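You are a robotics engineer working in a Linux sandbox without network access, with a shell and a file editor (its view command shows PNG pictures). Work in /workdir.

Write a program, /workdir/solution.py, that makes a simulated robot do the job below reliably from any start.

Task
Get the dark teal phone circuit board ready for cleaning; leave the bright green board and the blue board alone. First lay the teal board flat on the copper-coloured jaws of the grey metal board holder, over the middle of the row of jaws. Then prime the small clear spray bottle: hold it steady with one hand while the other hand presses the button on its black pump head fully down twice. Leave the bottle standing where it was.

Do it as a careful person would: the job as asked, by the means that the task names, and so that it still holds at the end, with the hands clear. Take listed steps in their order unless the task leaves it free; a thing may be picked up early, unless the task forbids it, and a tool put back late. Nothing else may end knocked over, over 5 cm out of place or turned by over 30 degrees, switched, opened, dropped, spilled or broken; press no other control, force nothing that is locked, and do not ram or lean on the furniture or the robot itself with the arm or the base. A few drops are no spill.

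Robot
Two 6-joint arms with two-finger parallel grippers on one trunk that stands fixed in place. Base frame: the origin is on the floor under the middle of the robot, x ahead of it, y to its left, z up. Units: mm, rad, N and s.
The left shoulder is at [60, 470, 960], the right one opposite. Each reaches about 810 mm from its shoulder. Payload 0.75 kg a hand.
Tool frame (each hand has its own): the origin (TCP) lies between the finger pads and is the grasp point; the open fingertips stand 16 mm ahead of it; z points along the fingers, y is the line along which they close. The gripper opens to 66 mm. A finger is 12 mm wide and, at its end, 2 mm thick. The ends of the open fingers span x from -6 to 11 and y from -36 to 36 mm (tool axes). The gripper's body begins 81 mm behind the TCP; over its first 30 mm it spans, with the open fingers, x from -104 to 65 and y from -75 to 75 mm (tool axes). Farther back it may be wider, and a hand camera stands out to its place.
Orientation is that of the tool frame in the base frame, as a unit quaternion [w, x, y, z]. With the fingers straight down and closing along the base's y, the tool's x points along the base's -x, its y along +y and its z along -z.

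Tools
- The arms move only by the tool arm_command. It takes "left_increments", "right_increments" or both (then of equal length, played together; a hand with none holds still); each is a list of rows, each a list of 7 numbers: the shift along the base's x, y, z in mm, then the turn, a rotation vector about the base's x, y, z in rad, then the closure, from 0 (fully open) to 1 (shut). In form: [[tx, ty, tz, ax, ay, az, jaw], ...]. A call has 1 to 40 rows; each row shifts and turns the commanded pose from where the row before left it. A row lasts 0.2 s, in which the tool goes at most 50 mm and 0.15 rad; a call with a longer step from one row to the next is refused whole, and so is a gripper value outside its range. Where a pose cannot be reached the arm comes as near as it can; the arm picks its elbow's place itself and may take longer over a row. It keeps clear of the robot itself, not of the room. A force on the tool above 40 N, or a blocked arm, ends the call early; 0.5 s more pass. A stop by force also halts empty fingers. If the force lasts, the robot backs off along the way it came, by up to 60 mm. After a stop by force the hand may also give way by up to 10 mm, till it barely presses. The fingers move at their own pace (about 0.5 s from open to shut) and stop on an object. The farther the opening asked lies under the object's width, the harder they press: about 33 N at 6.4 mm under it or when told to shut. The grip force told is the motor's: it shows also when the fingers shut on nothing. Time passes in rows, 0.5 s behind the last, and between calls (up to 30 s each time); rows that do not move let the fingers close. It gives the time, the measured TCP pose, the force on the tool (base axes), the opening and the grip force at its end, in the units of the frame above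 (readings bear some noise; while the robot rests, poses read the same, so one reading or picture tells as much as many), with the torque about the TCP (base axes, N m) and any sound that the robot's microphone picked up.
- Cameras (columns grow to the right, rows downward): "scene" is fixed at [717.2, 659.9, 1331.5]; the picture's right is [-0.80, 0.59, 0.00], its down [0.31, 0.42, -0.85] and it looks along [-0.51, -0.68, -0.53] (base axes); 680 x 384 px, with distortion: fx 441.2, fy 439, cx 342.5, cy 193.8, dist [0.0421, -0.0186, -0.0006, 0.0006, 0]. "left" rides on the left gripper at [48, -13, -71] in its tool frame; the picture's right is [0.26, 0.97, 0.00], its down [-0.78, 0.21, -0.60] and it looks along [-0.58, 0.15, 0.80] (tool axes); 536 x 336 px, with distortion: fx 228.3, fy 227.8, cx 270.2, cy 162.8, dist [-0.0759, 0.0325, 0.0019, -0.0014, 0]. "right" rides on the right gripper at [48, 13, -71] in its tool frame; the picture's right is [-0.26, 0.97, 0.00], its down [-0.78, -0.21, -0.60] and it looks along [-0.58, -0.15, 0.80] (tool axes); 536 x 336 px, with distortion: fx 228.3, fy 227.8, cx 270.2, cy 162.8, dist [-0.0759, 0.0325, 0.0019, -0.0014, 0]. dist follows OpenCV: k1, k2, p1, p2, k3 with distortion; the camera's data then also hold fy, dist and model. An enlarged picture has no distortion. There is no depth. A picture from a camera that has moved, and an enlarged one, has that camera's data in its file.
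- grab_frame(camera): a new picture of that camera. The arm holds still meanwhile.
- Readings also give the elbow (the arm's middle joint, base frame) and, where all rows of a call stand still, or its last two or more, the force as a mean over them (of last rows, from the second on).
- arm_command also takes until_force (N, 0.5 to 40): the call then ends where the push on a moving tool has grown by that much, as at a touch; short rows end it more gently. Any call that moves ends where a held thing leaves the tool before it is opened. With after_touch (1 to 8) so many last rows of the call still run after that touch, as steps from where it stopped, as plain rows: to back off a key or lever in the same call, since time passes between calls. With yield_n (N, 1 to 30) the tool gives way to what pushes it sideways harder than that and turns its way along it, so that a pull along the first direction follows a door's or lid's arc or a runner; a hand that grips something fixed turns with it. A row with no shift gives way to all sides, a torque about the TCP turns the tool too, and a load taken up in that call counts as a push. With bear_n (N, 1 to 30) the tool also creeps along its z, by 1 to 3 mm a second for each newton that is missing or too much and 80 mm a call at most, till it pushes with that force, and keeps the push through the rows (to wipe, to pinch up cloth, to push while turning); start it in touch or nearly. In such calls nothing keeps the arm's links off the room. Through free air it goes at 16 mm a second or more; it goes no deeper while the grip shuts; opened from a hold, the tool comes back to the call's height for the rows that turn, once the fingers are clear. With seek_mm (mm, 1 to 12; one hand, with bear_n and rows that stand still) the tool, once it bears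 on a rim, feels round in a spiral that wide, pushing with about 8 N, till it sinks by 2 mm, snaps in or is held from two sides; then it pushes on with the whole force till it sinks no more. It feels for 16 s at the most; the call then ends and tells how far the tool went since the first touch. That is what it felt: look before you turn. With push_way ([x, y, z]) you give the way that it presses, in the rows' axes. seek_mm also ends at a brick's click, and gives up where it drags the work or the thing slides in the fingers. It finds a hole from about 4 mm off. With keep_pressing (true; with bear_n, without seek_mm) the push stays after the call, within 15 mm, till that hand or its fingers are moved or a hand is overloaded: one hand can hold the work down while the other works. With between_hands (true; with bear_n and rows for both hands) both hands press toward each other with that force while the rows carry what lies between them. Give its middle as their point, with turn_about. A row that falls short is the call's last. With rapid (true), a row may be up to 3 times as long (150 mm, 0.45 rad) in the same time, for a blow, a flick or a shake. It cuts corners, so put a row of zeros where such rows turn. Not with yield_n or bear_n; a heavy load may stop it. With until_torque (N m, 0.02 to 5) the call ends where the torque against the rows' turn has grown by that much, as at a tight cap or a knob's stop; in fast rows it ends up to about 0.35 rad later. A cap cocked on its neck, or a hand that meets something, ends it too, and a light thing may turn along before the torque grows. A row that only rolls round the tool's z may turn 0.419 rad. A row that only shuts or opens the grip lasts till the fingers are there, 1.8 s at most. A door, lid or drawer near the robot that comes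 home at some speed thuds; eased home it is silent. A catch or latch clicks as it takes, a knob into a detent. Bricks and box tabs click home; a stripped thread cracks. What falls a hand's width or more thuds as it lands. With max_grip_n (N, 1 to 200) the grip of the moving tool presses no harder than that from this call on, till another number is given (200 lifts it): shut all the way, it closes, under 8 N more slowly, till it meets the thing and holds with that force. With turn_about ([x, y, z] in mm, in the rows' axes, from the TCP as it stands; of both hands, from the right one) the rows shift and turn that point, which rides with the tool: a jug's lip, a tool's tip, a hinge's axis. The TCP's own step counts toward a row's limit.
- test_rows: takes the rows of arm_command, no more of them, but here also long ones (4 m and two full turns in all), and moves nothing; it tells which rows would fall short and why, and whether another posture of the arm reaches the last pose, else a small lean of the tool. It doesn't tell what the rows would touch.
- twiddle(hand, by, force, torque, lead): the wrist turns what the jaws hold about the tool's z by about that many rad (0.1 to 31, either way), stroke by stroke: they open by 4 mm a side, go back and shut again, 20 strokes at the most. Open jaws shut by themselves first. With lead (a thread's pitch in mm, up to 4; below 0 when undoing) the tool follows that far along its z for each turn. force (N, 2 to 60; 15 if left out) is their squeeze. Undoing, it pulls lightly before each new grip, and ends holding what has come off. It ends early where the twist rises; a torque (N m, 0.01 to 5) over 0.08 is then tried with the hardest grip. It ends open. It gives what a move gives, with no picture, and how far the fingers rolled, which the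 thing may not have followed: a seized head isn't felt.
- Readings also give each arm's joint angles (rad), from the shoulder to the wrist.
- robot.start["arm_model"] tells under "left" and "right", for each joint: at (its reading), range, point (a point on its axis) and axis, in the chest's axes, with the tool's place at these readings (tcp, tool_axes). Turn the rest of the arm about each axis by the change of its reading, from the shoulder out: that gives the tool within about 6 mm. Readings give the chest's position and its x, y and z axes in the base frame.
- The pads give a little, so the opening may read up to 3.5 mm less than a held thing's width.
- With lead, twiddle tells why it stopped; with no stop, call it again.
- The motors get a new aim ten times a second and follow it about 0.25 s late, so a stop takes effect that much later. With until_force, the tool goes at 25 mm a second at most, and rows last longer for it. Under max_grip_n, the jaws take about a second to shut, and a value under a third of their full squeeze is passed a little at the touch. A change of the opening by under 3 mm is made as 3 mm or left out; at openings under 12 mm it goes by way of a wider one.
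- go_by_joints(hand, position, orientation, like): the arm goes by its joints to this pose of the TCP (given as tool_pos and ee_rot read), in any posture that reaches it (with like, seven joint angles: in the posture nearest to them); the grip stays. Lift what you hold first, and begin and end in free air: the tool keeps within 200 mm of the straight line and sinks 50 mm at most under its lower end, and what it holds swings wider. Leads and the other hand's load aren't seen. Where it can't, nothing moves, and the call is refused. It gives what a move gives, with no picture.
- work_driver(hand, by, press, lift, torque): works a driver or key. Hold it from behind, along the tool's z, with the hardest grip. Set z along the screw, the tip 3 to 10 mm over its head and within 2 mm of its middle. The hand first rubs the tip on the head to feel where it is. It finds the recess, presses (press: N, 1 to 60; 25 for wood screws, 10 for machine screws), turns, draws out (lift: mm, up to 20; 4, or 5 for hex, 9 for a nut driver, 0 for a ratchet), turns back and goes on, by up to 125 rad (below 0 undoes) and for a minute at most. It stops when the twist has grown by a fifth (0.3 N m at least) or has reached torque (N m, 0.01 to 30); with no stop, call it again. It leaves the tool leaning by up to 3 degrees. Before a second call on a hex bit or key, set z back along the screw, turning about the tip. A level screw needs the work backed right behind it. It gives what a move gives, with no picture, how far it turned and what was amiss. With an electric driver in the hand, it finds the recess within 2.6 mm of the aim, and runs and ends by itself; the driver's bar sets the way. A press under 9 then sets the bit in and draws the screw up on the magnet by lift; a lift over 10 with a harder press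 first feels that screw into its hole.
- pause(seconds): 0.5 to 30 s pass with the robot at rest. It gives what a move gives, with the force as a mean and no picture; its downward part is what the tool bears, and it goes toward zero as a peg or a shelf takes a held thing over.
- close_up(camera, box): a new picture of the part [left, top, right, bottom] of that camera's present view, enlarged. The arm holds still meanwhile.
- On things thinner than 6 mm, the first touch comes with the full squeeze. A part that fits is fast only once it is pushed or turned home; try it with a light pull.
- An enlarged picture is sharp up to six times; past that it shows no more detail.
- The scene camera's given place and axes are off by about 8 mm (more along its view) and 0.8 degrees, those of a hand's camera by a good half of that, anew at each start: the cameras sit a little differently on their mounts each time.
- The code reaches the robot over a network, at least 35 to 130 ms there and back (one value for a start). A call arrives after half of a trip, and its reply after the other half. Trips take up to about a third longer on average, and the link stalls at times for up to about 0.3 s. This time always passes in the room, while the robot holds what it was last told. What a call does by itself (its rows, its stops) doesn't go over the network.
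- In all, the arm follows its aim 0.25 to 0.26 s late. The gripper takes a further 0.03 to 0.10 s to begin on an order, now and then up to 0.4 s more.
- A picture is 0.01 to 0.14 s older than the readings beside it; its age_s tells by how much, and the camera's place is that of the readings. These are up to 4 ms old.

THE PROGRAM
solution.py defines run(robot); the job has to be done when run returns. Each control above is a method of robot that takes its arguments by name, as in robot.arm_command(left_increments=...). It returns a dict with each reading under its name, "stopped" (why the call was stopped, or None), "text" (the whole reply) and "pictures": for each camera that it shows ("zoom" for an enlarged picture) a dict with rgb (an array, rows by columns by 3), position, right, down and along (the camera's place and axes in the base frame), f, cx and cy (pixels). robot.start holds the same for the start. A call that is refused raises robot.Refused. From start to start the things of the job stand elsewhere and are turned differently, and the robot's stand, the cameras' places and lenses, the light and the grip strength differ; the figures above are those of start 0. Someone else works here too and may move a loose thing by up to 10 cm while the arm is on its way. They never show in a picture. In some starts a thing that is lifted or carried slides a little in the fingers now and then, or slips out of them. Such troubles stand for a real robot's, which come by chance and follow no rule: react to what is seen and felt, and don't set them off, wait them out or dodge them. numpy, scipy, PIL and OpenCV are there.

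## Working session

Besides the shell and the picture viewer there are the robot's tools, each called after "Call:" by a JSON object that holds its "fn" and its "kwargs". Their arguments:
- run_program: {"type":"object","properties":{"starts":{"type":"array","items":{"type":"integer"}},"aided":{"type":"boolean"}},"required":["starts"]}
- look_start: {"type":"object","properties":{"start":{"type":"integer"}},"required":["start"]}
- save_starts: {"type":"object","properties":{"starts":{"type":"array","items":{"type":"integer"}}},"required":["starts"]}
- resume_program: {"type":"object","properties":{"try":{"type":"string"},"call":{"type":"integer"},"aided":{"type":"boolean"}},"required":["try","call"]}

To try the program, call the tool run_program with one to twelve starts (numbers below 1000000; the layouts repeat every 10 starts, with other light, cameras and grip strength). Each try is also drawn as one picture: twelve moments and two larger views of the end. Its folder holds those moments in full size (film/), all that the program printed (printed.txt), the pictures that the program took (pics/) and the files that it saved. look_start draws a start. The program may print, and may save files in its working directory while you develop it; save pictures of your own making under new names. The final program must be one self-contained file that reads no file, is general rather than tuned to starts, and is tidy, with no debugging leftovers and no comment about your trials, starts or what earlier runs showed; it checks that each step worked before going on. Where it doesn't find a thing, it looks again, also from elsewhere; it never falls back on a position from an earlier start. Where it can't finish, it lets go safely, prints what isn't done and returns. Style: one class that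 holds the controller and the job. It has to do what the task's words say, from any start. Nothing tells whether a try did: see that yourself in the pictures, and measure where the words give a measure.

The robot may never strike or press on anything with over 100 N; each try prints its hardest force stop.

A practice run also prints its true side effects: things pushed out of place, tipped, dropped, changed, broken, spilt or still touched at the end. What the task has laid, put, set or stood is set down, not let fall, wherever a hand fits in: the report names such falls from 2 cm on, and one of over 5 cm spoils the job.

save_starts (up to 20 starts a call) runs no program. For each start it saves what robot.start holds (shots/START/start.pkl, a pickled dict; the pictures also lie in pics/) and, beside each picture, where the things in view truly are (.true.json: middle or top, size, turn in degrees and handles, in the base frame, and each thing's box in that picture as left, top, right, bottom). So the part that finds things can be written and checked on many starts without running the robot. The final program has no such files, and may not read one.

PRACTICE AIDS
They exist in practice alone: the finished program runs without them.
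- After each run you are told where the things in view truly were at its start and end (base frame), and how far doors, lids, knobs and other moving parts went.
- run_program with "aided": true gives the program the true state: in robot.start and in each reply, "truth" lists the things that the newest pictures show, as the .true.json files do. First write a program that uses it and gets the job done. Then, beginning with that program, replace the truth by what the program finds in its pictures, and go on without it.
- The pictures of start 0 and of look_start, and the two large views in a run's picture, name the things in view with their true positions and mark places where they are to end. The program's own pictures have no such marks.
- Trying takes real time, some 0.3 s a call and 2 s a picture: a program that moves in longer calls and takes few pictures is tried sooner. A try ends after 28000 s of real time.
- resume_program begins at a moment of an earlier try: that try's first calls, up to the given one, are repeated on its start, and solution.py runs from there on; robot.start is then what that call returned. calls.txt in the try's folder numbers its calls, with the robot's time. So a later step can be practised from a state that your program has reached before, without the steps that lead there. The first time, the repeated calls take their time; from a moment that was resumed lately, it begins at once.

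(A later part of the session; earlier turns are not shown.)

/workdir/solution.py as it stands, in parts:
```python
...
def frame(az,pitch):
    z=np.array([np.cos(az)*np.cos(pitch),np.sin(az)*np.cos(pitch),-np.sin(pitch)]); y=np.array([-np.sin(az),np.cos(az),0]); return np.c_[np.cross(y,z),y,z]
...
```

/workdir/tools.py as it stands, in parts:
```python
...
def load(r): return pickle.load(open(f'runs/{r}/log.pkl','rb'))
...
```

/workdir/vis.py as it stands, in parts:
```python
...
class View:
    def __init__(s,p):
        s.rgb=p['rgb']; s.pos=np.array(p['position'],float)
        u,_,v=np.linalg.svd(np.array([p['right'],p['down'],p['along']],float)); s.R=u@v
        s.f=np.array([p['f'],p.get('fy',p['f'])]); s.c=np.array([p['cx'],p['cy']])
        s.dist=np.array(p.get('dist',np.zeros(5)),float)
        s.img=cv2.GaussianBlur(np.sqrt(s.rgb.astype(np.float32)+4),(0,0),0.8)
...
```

View /workdir/pics/a.png

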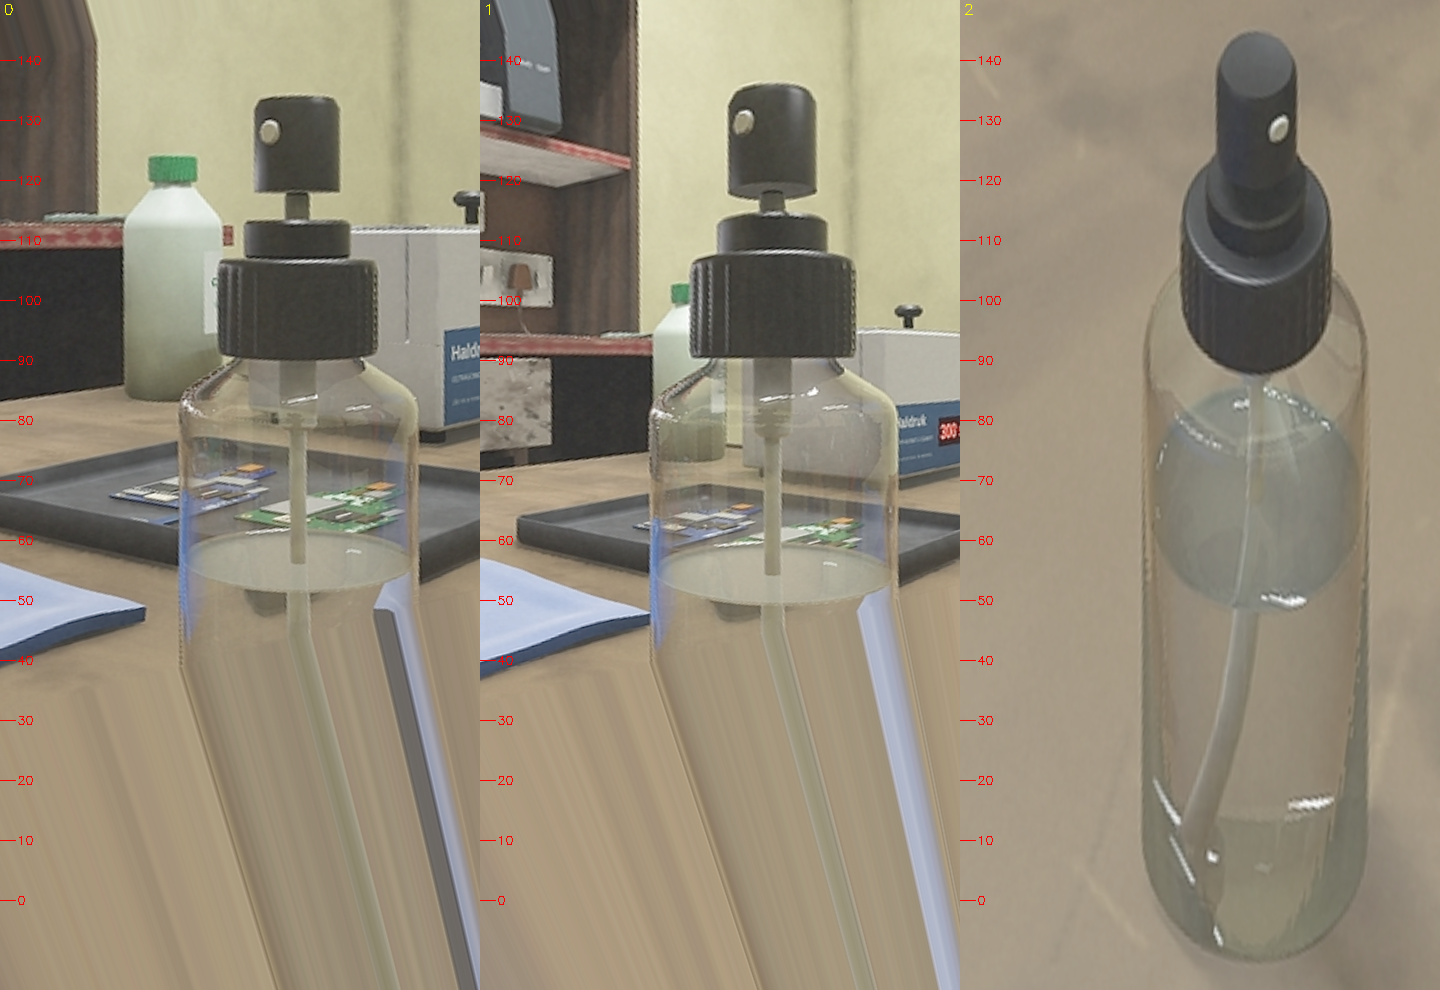

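```bash
mkdir -p /workdir/src; cd /workdir; cat > src/a_models.py <<'EOF'
"""Lay the teal circuit board on the holder's jaws, then prime the spray bottle.

Things are found by fitting wire models of them to the edges in a picture. The
scene camera gives their rough places. Each hand then measures them against its
own fingertips, which cancels the errors of the arm and of the camera's mount.
Poses are 4 x 4 matrices in the base frame; units are mm, rad and N.
"""
from types import SimpleNamespace

import cv2
import numpy as np
from scipy import fft
from scipy.spatial.transform import Rotation

HANDS = ("left", "right")
UP = np.array([0.0, 0.0, 1.0])
BENCH_Z = 740.0                       # nominal; the fits measure it
BENCH_AREA = (200, 800, -560, 560)    # x and y limits of the part within reach

# Fingers, in the tool frame.
TIP_X, TIP_Z, TIP_HALF_WIDTH, FULL_OPENING = 2.5, 16.0, 5.0, 66.0

# Teal board: origin under its middle, x along its length.
BOARD_WIDTH = 50.0
BOARD_FACE = 1.4
BOARD_OUTLINE = [(-59, -25), (12, -25), (14, -13), (30, -13), (32, -4), (57, -2), (59, 6),
                 (59, 19.2), (34, 18.5), (32, 25), (-24, 25), (-24, -17.8), (-46, -18.8),
                 (-48, -8), (-59, -8)]
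BOARD_PARTS = [(-12.1, 18.1, 2, 22.2, 2.7), (-10.9, 16.9, 3.1, 20.9, 2.7),
               (19.5, 29.7, 4.1, 21.5, 2.5), (14.6, 29.4, -11.4, 1.5, 2.4),
               (13.6, 27.7, -17.8, -13, 0.8), (-22, -14.2, -4, 8, 2.6),
               (-56, -51.1, -19.8, -12, 2.1), (34, 44.9, 13.6, 18.5, 2.4),
               (33, 41.9, 8.1, 11.9, 2.3), (45.9, 57.9, 5, 13.1, 2.5)]
BOARD_HOLES = [(-20.1, 21.6), (54.3, 15.1)]
BOARD_BARE_SPOTS = [(-40, -22), (-33, -23), (-27, -21), (-21, -16), (-19, 15), (-14, -18),
                    (38, 0), (40, 4), (49, 1), (-55, -10), (-48, -22), (-21, -7)]

# Holder: origin on the bench under the middle of the row of jaws, x along the row.
JAW_TOP = 23.6

# Bottle: upright cylinders (radius, bottom, top), origin under its middle.
BOTTLE_BODY = (19.0, 1.0, 83.0)
PUMP_HEAD = [(12.6, 92.0, 107.0), (8.3, 107.0, 113.0), (6.8, 118.0, 132.0)]
BUTTON_TOP, BUTTON_TRAVEL = 132.0, 4.0


# ---------------------------------------------------------------- poses

def turn(vector):
    return Rotation.from_rotvec(vector).as_matrix()


def pose(axes=np.eye(3), place=(0, 0, 0)):
    matrix = np.eye(4)
    matrix[:3, :3], matrix[:3, 3] = axes, place
    return matrix


def shift(x=0.0, y=0.0, z=0.0):
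    return pose(place=(x, y, z))


def apply(matrix, points):
    return np.asarray(points, float) @ matrix[:3, :3].T + matrix[:3, 3]


def step_between(a, b):
    """The shift and the rotation vector, in base axes, that take pose a to pose b."""
    return np.r_[b[:3, 3] - a[:3, 3], Rotation.from_matrix(b[:3, :3] @ a[:3, :3].T).as_rotvec()]


def stepped(a, step):
    return pose(turn(step[3:]) @ a[:3, :3], a[:3, 3] + step[:3])


def gap_between(a, b):
    """Distance and angle between two poses."""
    step = step_between(a, b)
    return np.linalg.norm(step[:3]), np.linalg.norm(step[3:])


def tilt_of(matrix):
    return np.arccos(np.clip(matrix[2, 2], -1, 1))


def levelled(matrix):
    return pose(turn(UP * np.arctan2(matrix[1, 0], matrix[0, 0])), matrix[:3, 3])


inverse = np.linalg.inv


# ---------------------------------------------------------------- wire models

def rectangle(x0, x1, y0, y1, z):
    return [(x0, y0, z), (x1, y0, z), (x1, y1, z), (x0, y1, z), (x0, y0, z)]


def circle(x, y, z, radius, sides=12):
    return [(x + radius * np.cos(a), y + radius * np.sin(a), z)
            for a in np.linspace(0, 2 * np.pi, sides + 1)]


def wire(lines, spacing=1.5):
    """Points along the polylines, with the direction of the line at each."""
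    points, directions = [], []
    for line in lines:
        line = np.array(line, float)
        for a, b in zip(line[:-1], line[1:]):
            length = np.linalg.norm(b - a)
            count = max(1, round(length / spacing) - 1)
            points.append(np.linspace(a, b, count + 2)[1:-1])
            directions.append(np.tile((b - a) / length, (count, 1)))
    return SimpleNamespace(points=np.vstack(points), directions=np.vstack(directions))


def board_wire():
    outline = [(x, y, BOARD_FACE) for x, y in BOARD_OUTLINE + BOARD_OUTLINE[:1]]
    return wire([outline] + [rectangle(*part) for part in BOARD_PARTS]
                + [circle(x, y, BOARD_FACE, 2.1, 8) for x, y in BOARD_HOLES])


def holder_wire():
    plate = 13.8
    lines = [rectangle(-20, 20, 15.8, 23.1, 15.4), rectangle(-2.9, 2.9, -13.4, 13.4, 14.8),
             rectangle(37.7, 64.5, -61.4, -32.5, 14.3), rectangle(-14.6, -9, -59.3, -35.5, 16.6),
             rectangle(-53.8, -37.3, -55.9, -40.7, 19.5), [(-20, -13.6, plate), (20, -13.6, plate)],
             [(-66.5, -27, plate), (-66.5, -66.5, plate), (66.5, -66.5, plate), (66.5, -27, plate)]]
    for side in (-1, 1):
        lines.append(rectangle(58.3 * side, 68 * side, -25.6, 25.6, 21.4))
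        lines += [[(x * side, y0, z), (x * side, y1, z)] for x, y0, y1, z in
                  ((26.3, -25.5, 25.5, JAW_TOP), (21.4, -25.5, 25.5, 19),
                   (34.8, -15, -5, JAW_TOP), (34.8, 5, 15, JAW_TOP))]
        lines += [[(24 * side, y, JAW_TOP), (33 * side, y, JAW_TOP)] for y in (-25.5, 25.5)]
        lines += [circle(32.3 * side, y, JAW_TOP, 5.2) for y in (-19.6, 0, 19.6)]
        lines += [[(40 * side, y, plate), (56 * side, y, plate)] for y in (-13.6, 25.2)]
    return wire(lines)


def finger_rim(side, opening):
    """A finger's outline as its hand's camera sees it: outer edge, tip, inner edge."""
    rim = np.array([(12.3, 12.5, -9), (7.25, 1.75, 16), (7.4, 0.05, 16), (-2.4, -0.1, 15.65),
                    (-11.3, 2.35, -9)])
    return (rim + [0, opening / 2, 0]) * [1, side, 1]


def pierces(eye, points, cylinder):
    """Whether the lines of sight through the points pass through an upright cylinder."""
    radius, bottom, top = cylinder
    rays = points - eye
    rise = np.where(abs(rays[:, 2]) < 1e-6, 1e-6, rays[:, 2])
    ends = np.sort([(bottom + 0.2 - eye[2]) / rise, (top - 0.2 - eye[2]) / rise], axis=0)
    nearest = np.clip(-(rays[:, :2] @ eye[:2]) / (rays[:, :2] ** 2).sum(1), *ends)
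    return np.linalg.norm(eye[:2] + nearest[:, None] * rays[:, :2], axis=1) < radius - 0.2


def cylinder_rim(eye, cylinder, covers):
    """A cylinder's outline seen from the eye, less what overlaps the covering cylinders."""
    radius, bottom, top = cylinder
    facing = np.arctan2(eye[1], eye[0])
    spread = np.arccos(min(1.0, radius / np.hypot(eye[0], eye[1])))
    sides = [[(radius * np.cos(a), radius * np.sin(a), z) for z in (bottom, top)]
             for a in (facing - spread, facing + spread)]
    rings = [circle(0, 0, z, radius, round(6 * radius)) for z in (bottom, top)]
    rim = wire(sides + rings, 1.0 if radius < 15 else 2.5)
    shown = ~np.any([pierces(eye, rim.points, c) for c in [cylinder] + covers], axis=0)
    return SimpleNamespace(points=rim.points[shown], directions=rim.directions[shown])


def joined(wires):
    return SimpleNamespace(points=np.vstack([w.points for w in wires]),
                           directions=np.vstack([w.directions for w in wires]))


def bottle_wire(eye, parts=PUMP_HEAD + [BOTTLE_BODY]):
    return joined([cylinder_rim(eye, part, PUMP_HEAD) for part in parts])


def corners(x0, x1, y0, y1, z0, z1):
    return np.array([(x, y, z) for x in (x0, x1) for y in (y0, y1) for z in (z0, z1)], float)


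WIRES = {"board": board_wire(), "holder": holder_wire()}
BOUNDS = {"board": (-59, 59, -25, 25, 0, 3), "holder": (-68, 68, -67, 26, 0, 24),
          "bottle": (-19, 19, -19, 19, 0, BUTTON_TOP)}


def wire_of(name, view, place):
    if name == "bottle":
        return bottle_wire(apply(inverse(place), view.pose[:3, 3]))
    return WIRES[name]


EOF
cat > src/b_vision.py <<'EOF'
# ---------------------------------------------------------------- pictures

def camera_pose(picture):
    axes = np.array([picture["right"], picture["down"], picture["along"]], float).T
    return pose(Rotation.from_matrix(axes).as_matrix(), picture["position"])


def make_view(picture):
    rgb = np.asarray(picture["rgb"])
    return SimpleNamespace(
        rgb=rgb, pose=camera_pose(picture),
        tone=cv2.GaussianBlur(np.sqrt(rgb.astype(np.float32) + 4), (0, 0), 0.8),
        clear=np.ones(rgb.shape[:2], np.uint8),
        focal=np.array([picture["f"], picture.get("fy", picture["f"])], float),
        centre=np.array([picture["cx"], picture["cy"]], float),
        distortion=np.array(picture.get("dist", np.zeros(5)), float))


def project(view, points):
    local = (np.asarray(points, float) - view.pose[:3, 3]) @ view.pose[:3, :3]
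    depth = np.maximum(local[..., 2], 1e-3)
    x, y = local[..., 0] / depth, local[..., 1] / depth
    k1, k2, p1, p2, k3 = view.distortion
    r = np.minimum(x * x + y * y, 4)
    radial = 1 + r * (k1 + r * (k2 + r * k3))
    ideal = np.stack([x * radial + 2 * p1 * x * y + p2 * (r + 2 * x * x),
                      y * radial + p1 * (r + 2 * y * y) + 2 * p2 * x * y], -1)
    return np.clip(ideal * view.focal + view.centre, -3e4, 3e4)


def sample(image, pixels):
    pixels = np.atleast_2d(pixels[..., 0]).astype(np.float32), np.atleast_2d(pixels[..., 1]).astype(np.float32)
    return cv2.remap(image, *pixels, cv2.INTER_LINEAR, borderMode=cv2.BORDER_REPLICATE)


def in_sight(view, pixels):
    height, width = view.clear.shape
    u, v = np.moveaxis(np.round(pixels).astype(int), -1, 0)
    inside = (u > 2) & (u < width - 3) & (v > 2) & (v < height - 3)
    return inside & (view.clear[v.clip(0, height - 1), u.clip(0, width - 1)] > 0)


def hide(view, polygon):
    """Rule out the part of the picture that a polygon in the room covers."""
    pixels = [np.round(project(view, polygon)).astype(np.int32)]
    cv2.fillPoly(view.clear, pixels, 0)
    cv2.polylines(view.clear, pixels, True, 0, max(3, round(view.focal[0] / 60)))


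def pixels_per_mm(view, points):
    return view.focal[0] / np.linalg.norm(points.mean(0) - view.pose[:3, 3])


def match_edges(view, points, directions, reach):
    """For each model point: the edge found across its line, that line's normal, a weight."""
    pixels = project(view, points)
    along = project(view, points + 0.2 * directions) - pixels
    along /= np.linalg.norm(along, axis=1, keepdims=True) + 1e-9
    normals = np.c_[-along[:, 1], along[:, 0]]
    count = int(2 * reach) + 4
    offsets = 0.5 * np.arange(-count, count + 1)
    scan = pixels[:, None] + offsets[:, None] * normals[:, None]
    before, middle, after = (sample(view.tone, scan + k * along[:, None]) for k in (-1, 0, 1))
    profile = (before + middle + after) / 3
    slope = np.linalg.norm(profile[:, 2:] - profile[:, :-2], axis=2)
    crosswise = np.linalg.norm(after - before, axis=2)[:, 2:-2] / 2
    low, peak, high, offsets = slope[:, :-2], slope[:, 1:-1], slope[:, 2:], offsets[2:-2]
    merit = np.sqrt(peak) * np.exp(-0.5 * (offsets / (0.7 * reach)) ** 2)
    merit *= (peak >= low) & (peak > high) & (crosswise < 0.6 * peak)
    best = np.arange(len(points)), merit.argmax(1)
    low, peak, high = low[best], peak[best], high[best]
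    weights = np.clip((peak - 0.1) / 0.3, 0, 1) * (merit[best] > 0) * in_sight(view, pixels)
    found = offsets[best[1]] + 0.25 * (low - high) / np.minimum(low - 2 * peak + high, -1e-6)
    return pixels + np.where(weights > 0, found, 0)[:, None] * normals, normals, weights


def fit(view, model, place, spread, reaches=(5, 4, 3, 2, 1.5, 1, 1, 0.7, 0.7), prior=None):
    """Move the model onto the picture's edges.

    spread is how far the pose may lie from the prior (shift and turn, base axes);
    reaches are the distances in mm at which edges are sought, round by round.
    """
    prior = place if prior is None else prior
    stiffness = 1 / np.asarray(spread, float) ** 2
    for reach_mm in reaches:
        points = apply(place, model.points)
        scale = pixels_per_mm(view, points)
        reach = np.clip(reach_mm * scale, 1.5, 40)
        edges, normals, weights = match_edges(view, points, model.directions @ place[:3, :3].T, reach)
        for _ in range(3):
            points = apply(place, model.points)
            pixels = project(view, points)
            misses = ((edges - pixels) * normals).sum(1)
            pull = np.stack([((project(view, points + 0.1 * axis) - pixels) * normals).sum(1) / 0.1
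                             for axis in np.eye(3)], 1)
            jacobian = np.c_[pull, np.cross(points - place[:3, 3], pull)]
            noise = 0.35 * reach
            trust = weights / (1 + (misses / noise) ** 2) ** 2 / (2 * noise ** 2)
            place = stepped(place, np.linalg.solve(
                jacobian.T @ (jacobian * trust[:, None]) + np.diag(stiffness),
                jacobian.T @ (trust * misses) + stiffness * step_between(place, prior)))
    shown = in_sight(view, pixels)
    matched = (weights * (abs(misses) < max(0.8, 0.4 * scale))).sum()
    return SimpleNamespace(pose=place, view=view, shown=shown.mean(),
                           match=matched / max(shown.sum(), 1),
                           rank=matched / (shown.sum() + 0.25 * len(shown)))


def edge_field(tone, blur):
    """Edge direction at each pixel, as a complex number with twice its angle."""
    slope = (cv2.Sobel(tone, cv2.CV_32F, 1, 0) + 1j * cv2.Sobel(tone, cv2.CV_32F, 0, 1)) / 8
    field = (slope ** 2).sum(2) / ((abs(slope) ** 2).sum(2) + 0.3 ** 2)
    real, imaginary = (cv2.GaussianBlur(part, (0, 0), blur) for part in (field.real, field.imag))
    return real + 1j * imaginary


def ground_grid(area, level, cell):
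    x, y = np.meshgrid(np.arange(area[0], area[1], cell), np.arange(area[2], area[3], cell))
    return np.dstack([x, y, np.full(x.shape, float(level))])


def peaks(scores, count, radius):
    """Row and column of the highest scores that lie well apart."""
    scores = scores.copy()
    for _ in range(count):
        row, column = np.unravel_index(scores.argmax(), scores.shape)
        yield row, column
        scores[max(row - radius, 0):row + radius + 1, max(column - radius, 0):column + radius + 1] = -np.inf


def guess_flat(view, model, area, level, scales, count):
    """Likely poses of a flat thing, by turning its wire over a top view of the bench."""
    cell, height = 2.0, model.points[:, 2].mean()
    fine = project(view, ground_grid(area, level + height, cell / 2))
    field = edge_field(cv2.GaussianBlur(sample(view.tone, fine), (0, 0), 0.7), 1.6)
    field = (field * in_sight(view, fine))[::2, ::2]
    size = [fft.next_fast_len(n + 50) for n in field.shape]
    spectrum = fft.fft2(field, size)
    grid = ground_grid(area, level, cell)
    sight = grid.mean((0, 1)) - view.pose[:3, 3]
    best, best_yaw = np.full(field.shape, -np.inf), np.zeros(field.shape)
    for yaw in np.radians(np.arange(0, 360, 5)):
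        points, directions = model.points @ turn(UP * yaw).T, model.directions @ turn(UP * yaw).T
        flat = points[:, :2] - np.outer(points[:, 2] - height, sight[:2] / sight[2])
        for scale in scales:
            columns, rows = np.round(flat * scale / cell).astype(int).T
            template = np.zeros(size, np.complex64)
            np.add.at(template, (rows, columns), (directions[:, 1] - 1j * directions[:, 0]) ** 2)
            scores = fft.ifft2(spectrum * fft.fft2(template).conj()).real[:field.shape[0], :field.shape[1]]
            best_yaw[scores > best] = yaw
            best = np.maximum(best, scores)
    return [pose(turn(UP * best_yaw[at]), grid[at]) for at in peaks(best, count, 3)]


def guess_bottle(view, area, level, count):
    """Likely places of the bottle: where a pump head would be dark and its outline on edges."""
    grid = ground_grid(area, level, 2.0 if area[1] - area[0] < 400 else 3.0)
    eye = view.pose[:3, 3]
    blur = max(0.8, 0.8 * pixels_per_mm(view, grid[:, 0] + 110 * UP))
    field = edge_field(view.tone, blur)
    field = np.dstack([field.real, field.imag])
    light = cv2.GaussianBlur(view.tone.max(2), (0, 0), blur)
    scores = np.zeros(grid.shape[:2])
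    for row in range(0, grid.shape[0], 40):
        for column in range(0, grid.shape[1], 40):
            tile = np.s_[row:row + 40, column:column + 40]
            places = grid[tile].reshape(-1, 1, 3)
            rim = bottle_wire(eye - places.mean((0, 1)))
            points = places + rim.points[::2]
            pixels = project(view, points)
            along = (project(view, points + 0.2 * rim.directions[::2]) - pixels) @ [1, 1j]
            edges = (sample(field, pixels) @ [1, 1j]) * (-1j * along / (abs(along) + 1e-9)).conj() ** 2
            inner = project(view, places + np.outer([95, 100, 105, 110, 121, 125, 129], UP))
            dark = np.clip((12 - sample(light, inner)) / 3, 0, 1) * in_sight(view, inner)
            score = (edges.real * in_sight(view, pixels)).mean(1) * dark.mean(1)
            scores[tile] = score.reshape(grid[tile].shape[:2])
    return [pose(place=grid[at]) for at in peaks(scores, count, 2)]


def is_teal(view, place):
    """False where the board's bare spots are plainly green or blue; glare tells nothing."""
    pixels = project(view, apply(place, [(x, y, BOARD_FACE) for x, y in BOARD_BARE_SPOTS]))
    colours = sample(view.rgb, pixels)[0][in_sight(view, pixels)].astype(float)
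    coloured = colours[colours[:, 1:].max(1) > 1.5 * colours[:, 0] + 5]
    if len(coloured) < 3:
        return True
    red, green, blue = np.median(coloured, axis=0)
    return 0.35 * (green - red) < blue - red < 2.5 * (green - red)


def best_fit(view, name, guesses, spread):
    """The fit, begun from each guess, that explains most edges."""
    rough = [fit(view, wire_of(name, view, g), g, spread, (6, 4, 3, 2)) for g in guesses]
    fits = []
    for first, guess in sorted(zip(rough, guesses), key=lambda pair: -pair[0].rank)[:4]:
        model = wire_of(name, view, first.pose)
        fits.append(fit(view, model, first.pose, spread, (3, 2, 1.5, 1, 1, 0.7, 0.7), guess))
    return max(fits, key=lambda found: found.rank)


def guess_places(view, name, area, level, scales=(1.0,), count=10):
    if name == "bottle":
        return guess_bottle(view, area, level, count)
    return guess_flat(view, WIRES[name], area, level, scales, count)


EOF
cat src/a_models.py src/b_vision.py > core.py
cat > test_scene.py <<'EOF'
import sys,json,time,pickle
from core import *
np.set_printoptions(precision=2,suppress=True,linewidth=160)
def truth(s):
    T={}
    for c in ['scene','left','right']:
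        for t in json.load(open(f'shots/{s}/pics/000_{c}.true.json'))['things']:
            if t['name']=='phone mainboard' and t['centre'][1]<-150: continue
            T[t['name']]=t
    return {'board':(T['phone mainboard']['centre'],T['phone mainboard']['yaw']),'holder':(T['board holder jaws']['top'],-90),'bottle':(T['small spray bottle']['centre'],0)}
if __name__=='__main__':
  for s in map(int,sys.argv[1:]):
    d=pickle.load(open(f'shots/{s}/start.pkl','rb')); v=make_view(d['pictures']['scene']); T=truth(s); out=f'{s}:'
    for name in ('board','holder','bottle'):
        t0=time.time(); G=guess_places(v,name,BENCH_AREA,740); t1=time.time()-t0
        c,yaw=T[name]
        ok=[k for k,g in enumerate(G) if np.linalg.norm(g[:2,3]-c[:2])<45 and (name=='bottle' or abs((np.degrees(np.arctan2(g[1,0],g[0,0]))-yaw+180)%360-180)<10)]
        F=[fit(v,wire_of(name,v,g),g,[20,20,10,.015,.015,.2],(4,3,2,1)) for g in G]
        good=[F[k].rank for k in ok]; bad=[f.rank for k,f in enumerate(F) if k not in ok]
        e=F[ok[0]].pose[:3,3]-[c[0],c[1],740] if ok else None
        out+=f' {name} {ok[:1]} {max(good,default=0):.2f}/{max(bad,default=0):.2f} {np.round(e) if ok else None} {t1:.1f}s |'
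    print(out)
EOF
python3 test_scene.py $(seq 0 19)
```

```text
0: board [0] 0.51/0.49 [-13. -17.  -0.] 0.4s | holder [0] 0.58/0.30 [-17. -22.  -7.] 0.4s | bottle [0] 0.68/0.24 [-21. -33. -13.] 2.2s |
1: board [1] 0.60/0.51 [-2.  4.  8.] 0.4s | holder [0] 0.62/0.29 [-10.   3.  -4.] 0.4s | bottle [0] 0.72/0.20 [-12.   0.  -5.] 2.1s |
2: board [0] 0.60/0.51 [ 3. -2. 11.] 0.4s | holder [0] 0.62/0.30 [-1. -5.  3.] 0.4s | bottle [0] 0.69/0.23 [-4. -8. -0.] 2.3s |
3: board [0] 0.57/0.31 [12.  3. -2.] 0.5s | holder [0] 0.57/0.26 [ -6.  15. -22.] 0.5s | bottle [0] 0.62/0.17 [ -3.  14. -13.] 2.4s |
4: board [0] 0.44/0.40 [-2.  3. -6.] 0.4s | holder [0] 0.58/0.32 [  3.  -4. -24.] 0.4s | bottle [0] 0.57/0.34 [ 2.  8. -7.] 2.2s |
5: board [0] 0.62/0.50 [-4.  2. 11.] 0.4s | holder [0] 0.61/0.31 [-11.  -2.  -1.] 0.4s | bottle [0] 0.72/0.21 [-13.  -4.  -1.] 2.2s |
6: board [0] 0.62/0.52 [11.  7. 14.] 0.4s | holder [0] 0.59/0.29 [ 5. -1. -1.] 0.4s | bottle [0] 0.70/0.18 [ 4. -5. -3.] 2.3s |
7: board [1] 0.53/0.48 [19. 12.  7.] 0.4s | holder [0] 0.61/0.29 [  2.   8. -18.] 0.4s | bottle [0] 0.62/0.28 [10. 14. -4.] 2.1s |
8: board [0] 0.58/0.47 [ 3. -8. 15.] 0.4s | holder [0] 0.58/0.29 [ -1. -11.   5.] 0.4s | bottle [0] 0.72/0.27 [ -5. -18.  -3.] 2.2s |
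9: board [0] 0.55/0.44 [14. -5. 15.] 0.4s | holder [0] 0.56/0.30 [ 8. -9.  2.] 0.4s | bottle [0] 0.72/0.24 [  4. -15.  -4.] 2.2s |
10: board [2] 0.56/0.54 [12. -8.  1.] 0.4s | holder [0] 0.61/0.28 [  5. -12.  -1.] 0.4s | bottle [0] 0.76/0.21 [  1. -15.  -1.] 2.2s |
11: board [0] 0.51/0.42 [  0. -11.   2.] 0.4s | holder [0] 0.54/0.31 [ -1. -17.  -6.] 0.4s | bottle [0] 0.65/0.20 [ -5. -28. -14.] 2.2s |
12: board [1] 0.58/0.48 [ 7. -5. 13.] 0.4s | holder [0] 0.61/0.26 [ 4. -5. -4.] 0.4s | bottle [0] 0.64/0.24 [ 6. -6. -2.] 2.2s |
13: board [2] 0.55/0.49 [ 0. -1.  6.] 0.4s | holder [0] 0.62/0.28 [-10.  -3. -12.] 0.4s | bottle [0] 0.67/0.22 [-9. -2. -7.] 2.2s |
14: board [0] 0.60/0.32 [21. -6. 15.] 0.4s | holder [0] 0.58/0.32 [ 7. -2.  4.] 0.4s | bottle [0] 0.69/0.15 [ 2. -4.  2.] 2.3s |
15: board [0] 0.59/0.47 [13. 10. 18.] 0.4s | holder [0] 0.58/0.32 [ 8.  7. 14.] 0.4s | bottle [0] 0.70/0.18 [-2. -4.  4.] 2.2s |
16: board [1] 0.56/0.47 [ 8.  1. 10.] 0.4s | holder [0] 0.60/0.25 [ 1. -1. -3.] 0.4s | bottle [0] 0.73/0.23 [-4. -6. -9.] 2.2s |
17: board [0] 0.58/0.36 [-12.  -1.   2.] 0.4s | holder [0] 0.55/0.31 [-14. -10.  -9.] 0.4s | bottle [0] 0.58/0.16 [-15. -13.  -9.] 2.3s |
18: board [0] 0.59/0.46 [ -4. -11.  29.] 0.4s | holder [0] 0.61/0.31 [-10. -20.  21.] 0.4s | bottle [1] 0.69/0.70 [-17. -35.   9.] 2.3s |
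19: board [0] 0.43/0.40 [ 15. -11.  -1.] 0.4s | holder [0] 0.56/0.31 [ 15. -12.   1.] 0.4s | bottle [0] 0.59/0.25 [ 15. -13.   2.] 2.3s |
```

```bash
cd /workdir && ls && cat src/a_models.py
```

```text
ana_fric.py
ba_board.py
board_ba.pkl
core.py
devlib.txt
hp.pkl
kin.py
mont.py
pics
rect_holder.py
ref_board.py
ref_finger.py
ref_finger2.py
ref_finger3.py
ref_holder.py
refine.py
runs
shots
solution.py
src
start0
test_scene.py
tools.py
vis.py
"""Lay the teal circuit board on the holder's jaws, then prime the spray bottle.

Things are found by fitting wire models of them to the edges in a picture. The
scene camera gives their rough places. Each hand then measures them against its
own fingertips, which cancels the errors of the arm and of the camera's mount.
Poses are 4 x 4 matrices in the base frame; units are mm, rad and N.
"""
from types import SimpleNamespace

import cv2
import numpy as np
from scipy import fft
from scipy.spatial.transform import Rotation

HANDS = ("left", "right")
UP = np.array([0.0, 0.0, 1.0])
BENCH_Z = 740.0                       # nominal; the fits measure it
BENCH_AREA = (200, 800, -560, 560)    # x and y limits of the part within reach

# Fingers, in the tool frame.
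TIP_X, TIP_Z, TIP_HALF_WIDTH, FULL_OPENING = 2.5, 16.0, 5.0, 66.0

# Teal board: origin under its middle, x along its length.
BOARD_WIDTH = 50.0
BOARD_FACE = 1.4
BOARD_OUTLINE = [(-59, -25), (12, -25), (14, -13), (30, -13), (32, -4), (57, -2), (59, 6),
                 (59, 19.2), (34, 18.5), (32, 25), (-24, 25), (-24, -17.8), (-46, -18.8),
                 (-48, -8), (-59, -8)]
BOARD_PARTS = [(-12.1, 18.1, 2, 22.2, 2.7), (-10.9, 16.9, 3.1, 20.9, 2.7),
               (19.5, 29.7, 4.1, 21.5, 2.5), (14.6, 29.4, -11.4, 1.5, 2.4),
               (13.6, 27.7, -17.8, -13, 0.8), (-22, -14.2, -4, 8, 2.6),
               (-56, -51.1, -19.8, -12, 2.1), (34, 44.9, 13.6, 18.5, 2.4),
               (33, 41.9, 8.1, 11.9, 2.3), (45.9, 57.9, 5, 13.1, 2.5)]
BOARD_HOLES = [(-20.1, 21.6), (54.3, 15.1)]
BOARD_BARE_SPOTS = [(-40, -22), (-33, -23), (-27, -21), (-21, -16), (-19, 15), (-14, -18),
                    (38, 0), (40, 4), (49, 1), (-55, -10), (-48, -22), (-21, -7)]

# Holder: origin on the bench under the middle of the row of jaws, x along the row.
JAW_TOP = 23.6

# Bottle: upright cylinders (radius, bottom, top), origin under its middle.
BOTTLE_BODY = (19.0, 1.0, 83.0)
PUMP_HEAD = [(12.6, 92.0, 107.0), (8.3, 107.0, 113.0), (6.8, 118.0, 132.0)]
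BUTTON_TOP, BUTTON_TRAVEL = 132.0, 4.0


# ---------------------------------------------------------------- poses

def turn(vector):
    return Rotation.from_rotvec(vector).as_matrix()


def pose(axes=np.eye(3), place=(0, 0, 0)):
    matrix = np.eye(4)
    matrix[:3, :3], matrix[:3, 3] = axes, place
    return matrix


def shift(x=0.0, y=0.0, z=0.0):
    return pose(place=(x, y, z))


def apply(matrix, points):
    return np.asarray(points, float) @ matrix[:3, :3].T + matrix[:3, 3]


def step_between(a, b):
    """The shift and the rotation vector, in base axes, that take pose a to pose b."""
    return np.r_[b[:3, 3] - a[:3, 3], Rotation.from_matrix(b[:3, :3] @ a[:3, :3].T).as_rotvec()]


def stepped(a, step):
    return pose(turn(step[3:]) @ a[:3, :3], a[:3, 3] + step[:3])


def gap_between(a, b):
    """Distance and angle between two poses."""
    step = step_between(a, b)
    return np.linalg.norm(step[:3]), np.linalg.norm(step[3:])


def tilt_of(matrix):
    return np.arccos(np.clip(matrix[2, 2], -1, 1))


def levelled(matrix):
    return pose(turn(UP * np.arctan2(matrix[1, 0], matrix[0, 0])), matrix[:3, 3])


inverse = np.linalg.inv


# ---------------------------------------------------------------- wire models

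def rectangle(x0, x1, y0, y1, z):
    return [(x0, y0, z), (x1, y0, z), (x1, y1, z), (x0, y1, z), (x0, y0, z)]


def circle(x, y, z, radius, sides=12):
    return [(x + radius * np.cos(a), y + radius * np.sin(a), z)
            for a in np.linspace(0, 2 * np.pi, sides + 1)]


def wire(lines, spacing=1.5):
    """Points along the polylines, with the direction of the line at each."""
    points, directions = [], []
    for line in lines:
        line = np.array(line, float)
        for a, b in zip(line[:-1], line[1:]):
            length = np.linalg.norm(b - a)
            count = max(1, round(length / spacing) - 1)
            points.append(np.linspace(a, b, count + 2)[1:-1])
            directions.append(np.tile((b - a) / length, (count, 1)))
    return SimpleNamespace(points=np.vstack(points), directions=np.vstack(directions))


def board_wire():
    outline = [(x, y, BOARD_FACE) for x, y in BOARD_OUTLINE + BOARD_OUTLINE[:1]]
    return wire([outline] + [rectangle(*part) for part in BOARD_PARTS]
                + [circle(x, y, BOARD_FACE, 2.1, 8) for x, y in BOARD_HOLES])


def holder_wire():
    plate = 13.8
    lines = [rectangle(-20, 20, 15.8, 23.1, 15.4), rectangle(-2.9, 2.9, -13.4, 13.4, 14.8),
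             rectangle(37.7, 64.5, -61.4, -32.5, 14.3), rectangle(-14.6, -9, -59.3, -35.5, 16.6),
             rectangle(-53.8, -37.3, -55.9, -40.7, 19.5), [(-20, -13.6, plate), (20, -13.6, plate)],
             [(-66.5, -27, plate), (-66.5, -66.5, plate), (66.5, -66.5, plate), (66.5, -27, plate)]]
    for side in (-1, 1):
        lines.append(rectangle(58.3 * side, 68 * side, -25.6, 25.6, 21.4))
        lines += [[(x * side, y0, z), (x * side, y1, z)] for x, y0, y1, z in
                  ((26.3, -25.5, 25.5, JAW_TOP), (21.4, -25.5, 25.5, 19),
                   (34.8, -15, -5, JAW_TOP), (34.8, 5, 15, JAW_TOP))]
        lines += [[(24 * side, y, JAW_TOP), (33 * side, y, JAW_TOP)] for y in (-25.5, 25.5)]
        lines += [circle(32.3 * side, y, JAW_TOP, 5.2) for y in (-19.6, 0, 19.6)]
        lines += [[(40 * side, y, plate), (56 * side, y, plate)] for y in (-13.6, 25.2)]
    return wire(lines)


def finger_rim(side, opening):
    """A finger's outline as its hand's camera sees it: outer edge, tip, inner edge."""
    rim = np.array([(12.3, 12.5, -9), (7.25, 1.75, 16), (7.4, 0.05, 16), (-2.4, -0.1, 15.65),
                    (-11.3, 2.35, -9)])
    return (rim + [0, opening / 2, 0]) * [1, side, 1]


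def pierces(eye, points, cylinder):
    """Whether the lines of sight through the points pass through an upright cylinder."""
    radius, bottom, top = cylinder
    rays = points - eye
    rise = np.where(abs(rays[:, 2]) < 1e-6, 1e-6, rays[:, 2])
    ends = np.sort([(bottom + 0.2 - eye[2]) / rise, (top - 0.2 - eye[2]) / rise], axis=0)
    nearest = np.clip(-(rays[:, :2] @ eye[:2]) / (rays[:, :2] ** 2).sum(1), *ends)
    return np.linalg.norm(eye[:2] + nearest[:, None] * rays[:, :2], axis=1) < radius - 0.2


def cylinder_rim(eye, cylinder, covers):
    """A cylinder's outline seen from the eye, less what overlaps the covering cylinders."""
    radius, bottom, top = cylinder
    facing = np.arctan2(eye[1], eye[0])
    spread = np.arccos(min(1.0, radius / np.hypot(eye[0], eye[1])))
    sides = [[(radius * np.cos(a), radius * np.sin(a), z) for z in (bottom, top)]
             for a in (facing - spread, facing + spread)]
    rings = [circle(0, 0, z, radius, round(6 * radius)) for z in (bottom, top)]
    rim = wire(sides + rings, 1.0 if radius < 15 else 2.5)
    shown = ~np.any([pierces(eye, rim.points, c) for c in [cylinder] + covers], axis=0)
    return SimpleNamespace(points=rim.points[shown], directions=rim.directions[shown])


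def joined(wires):
    return SimpleNamespace(points=np.vstack([w.points for w in wires]),
                           directions=np.vstack([w.directions for w in wires]))


def bottle_wire(eye, parts=PUMP_HEAD + [BOTTLE_BODY]):
    return joined([cylinder_rim(eye, part, PUMP_HEAD) for part in parts])


def corners(x0, x1, y0, y1, z0, z1):
    return np.array([(x, y, z) for x in (x0, x1) for y in (y0, y1) for z in (z0, z1)], float)


WIRES = {"board": board_wire(), "holder": holder_wire()}
BOUNDS = {"board": (-59, 59, -25, 25, 0, 3), "holder": (-68, 68, -67, 26, 0, 24),
          "bottle": (-19, 19, -19, 19, 0, BUTTON_TOP)}


def wire_of(name, view, place):
    if name == "bottle":
        return bottle_wire(apply(inverse(place), view.pose[:3, 3]))
    return WIRES[name]
```

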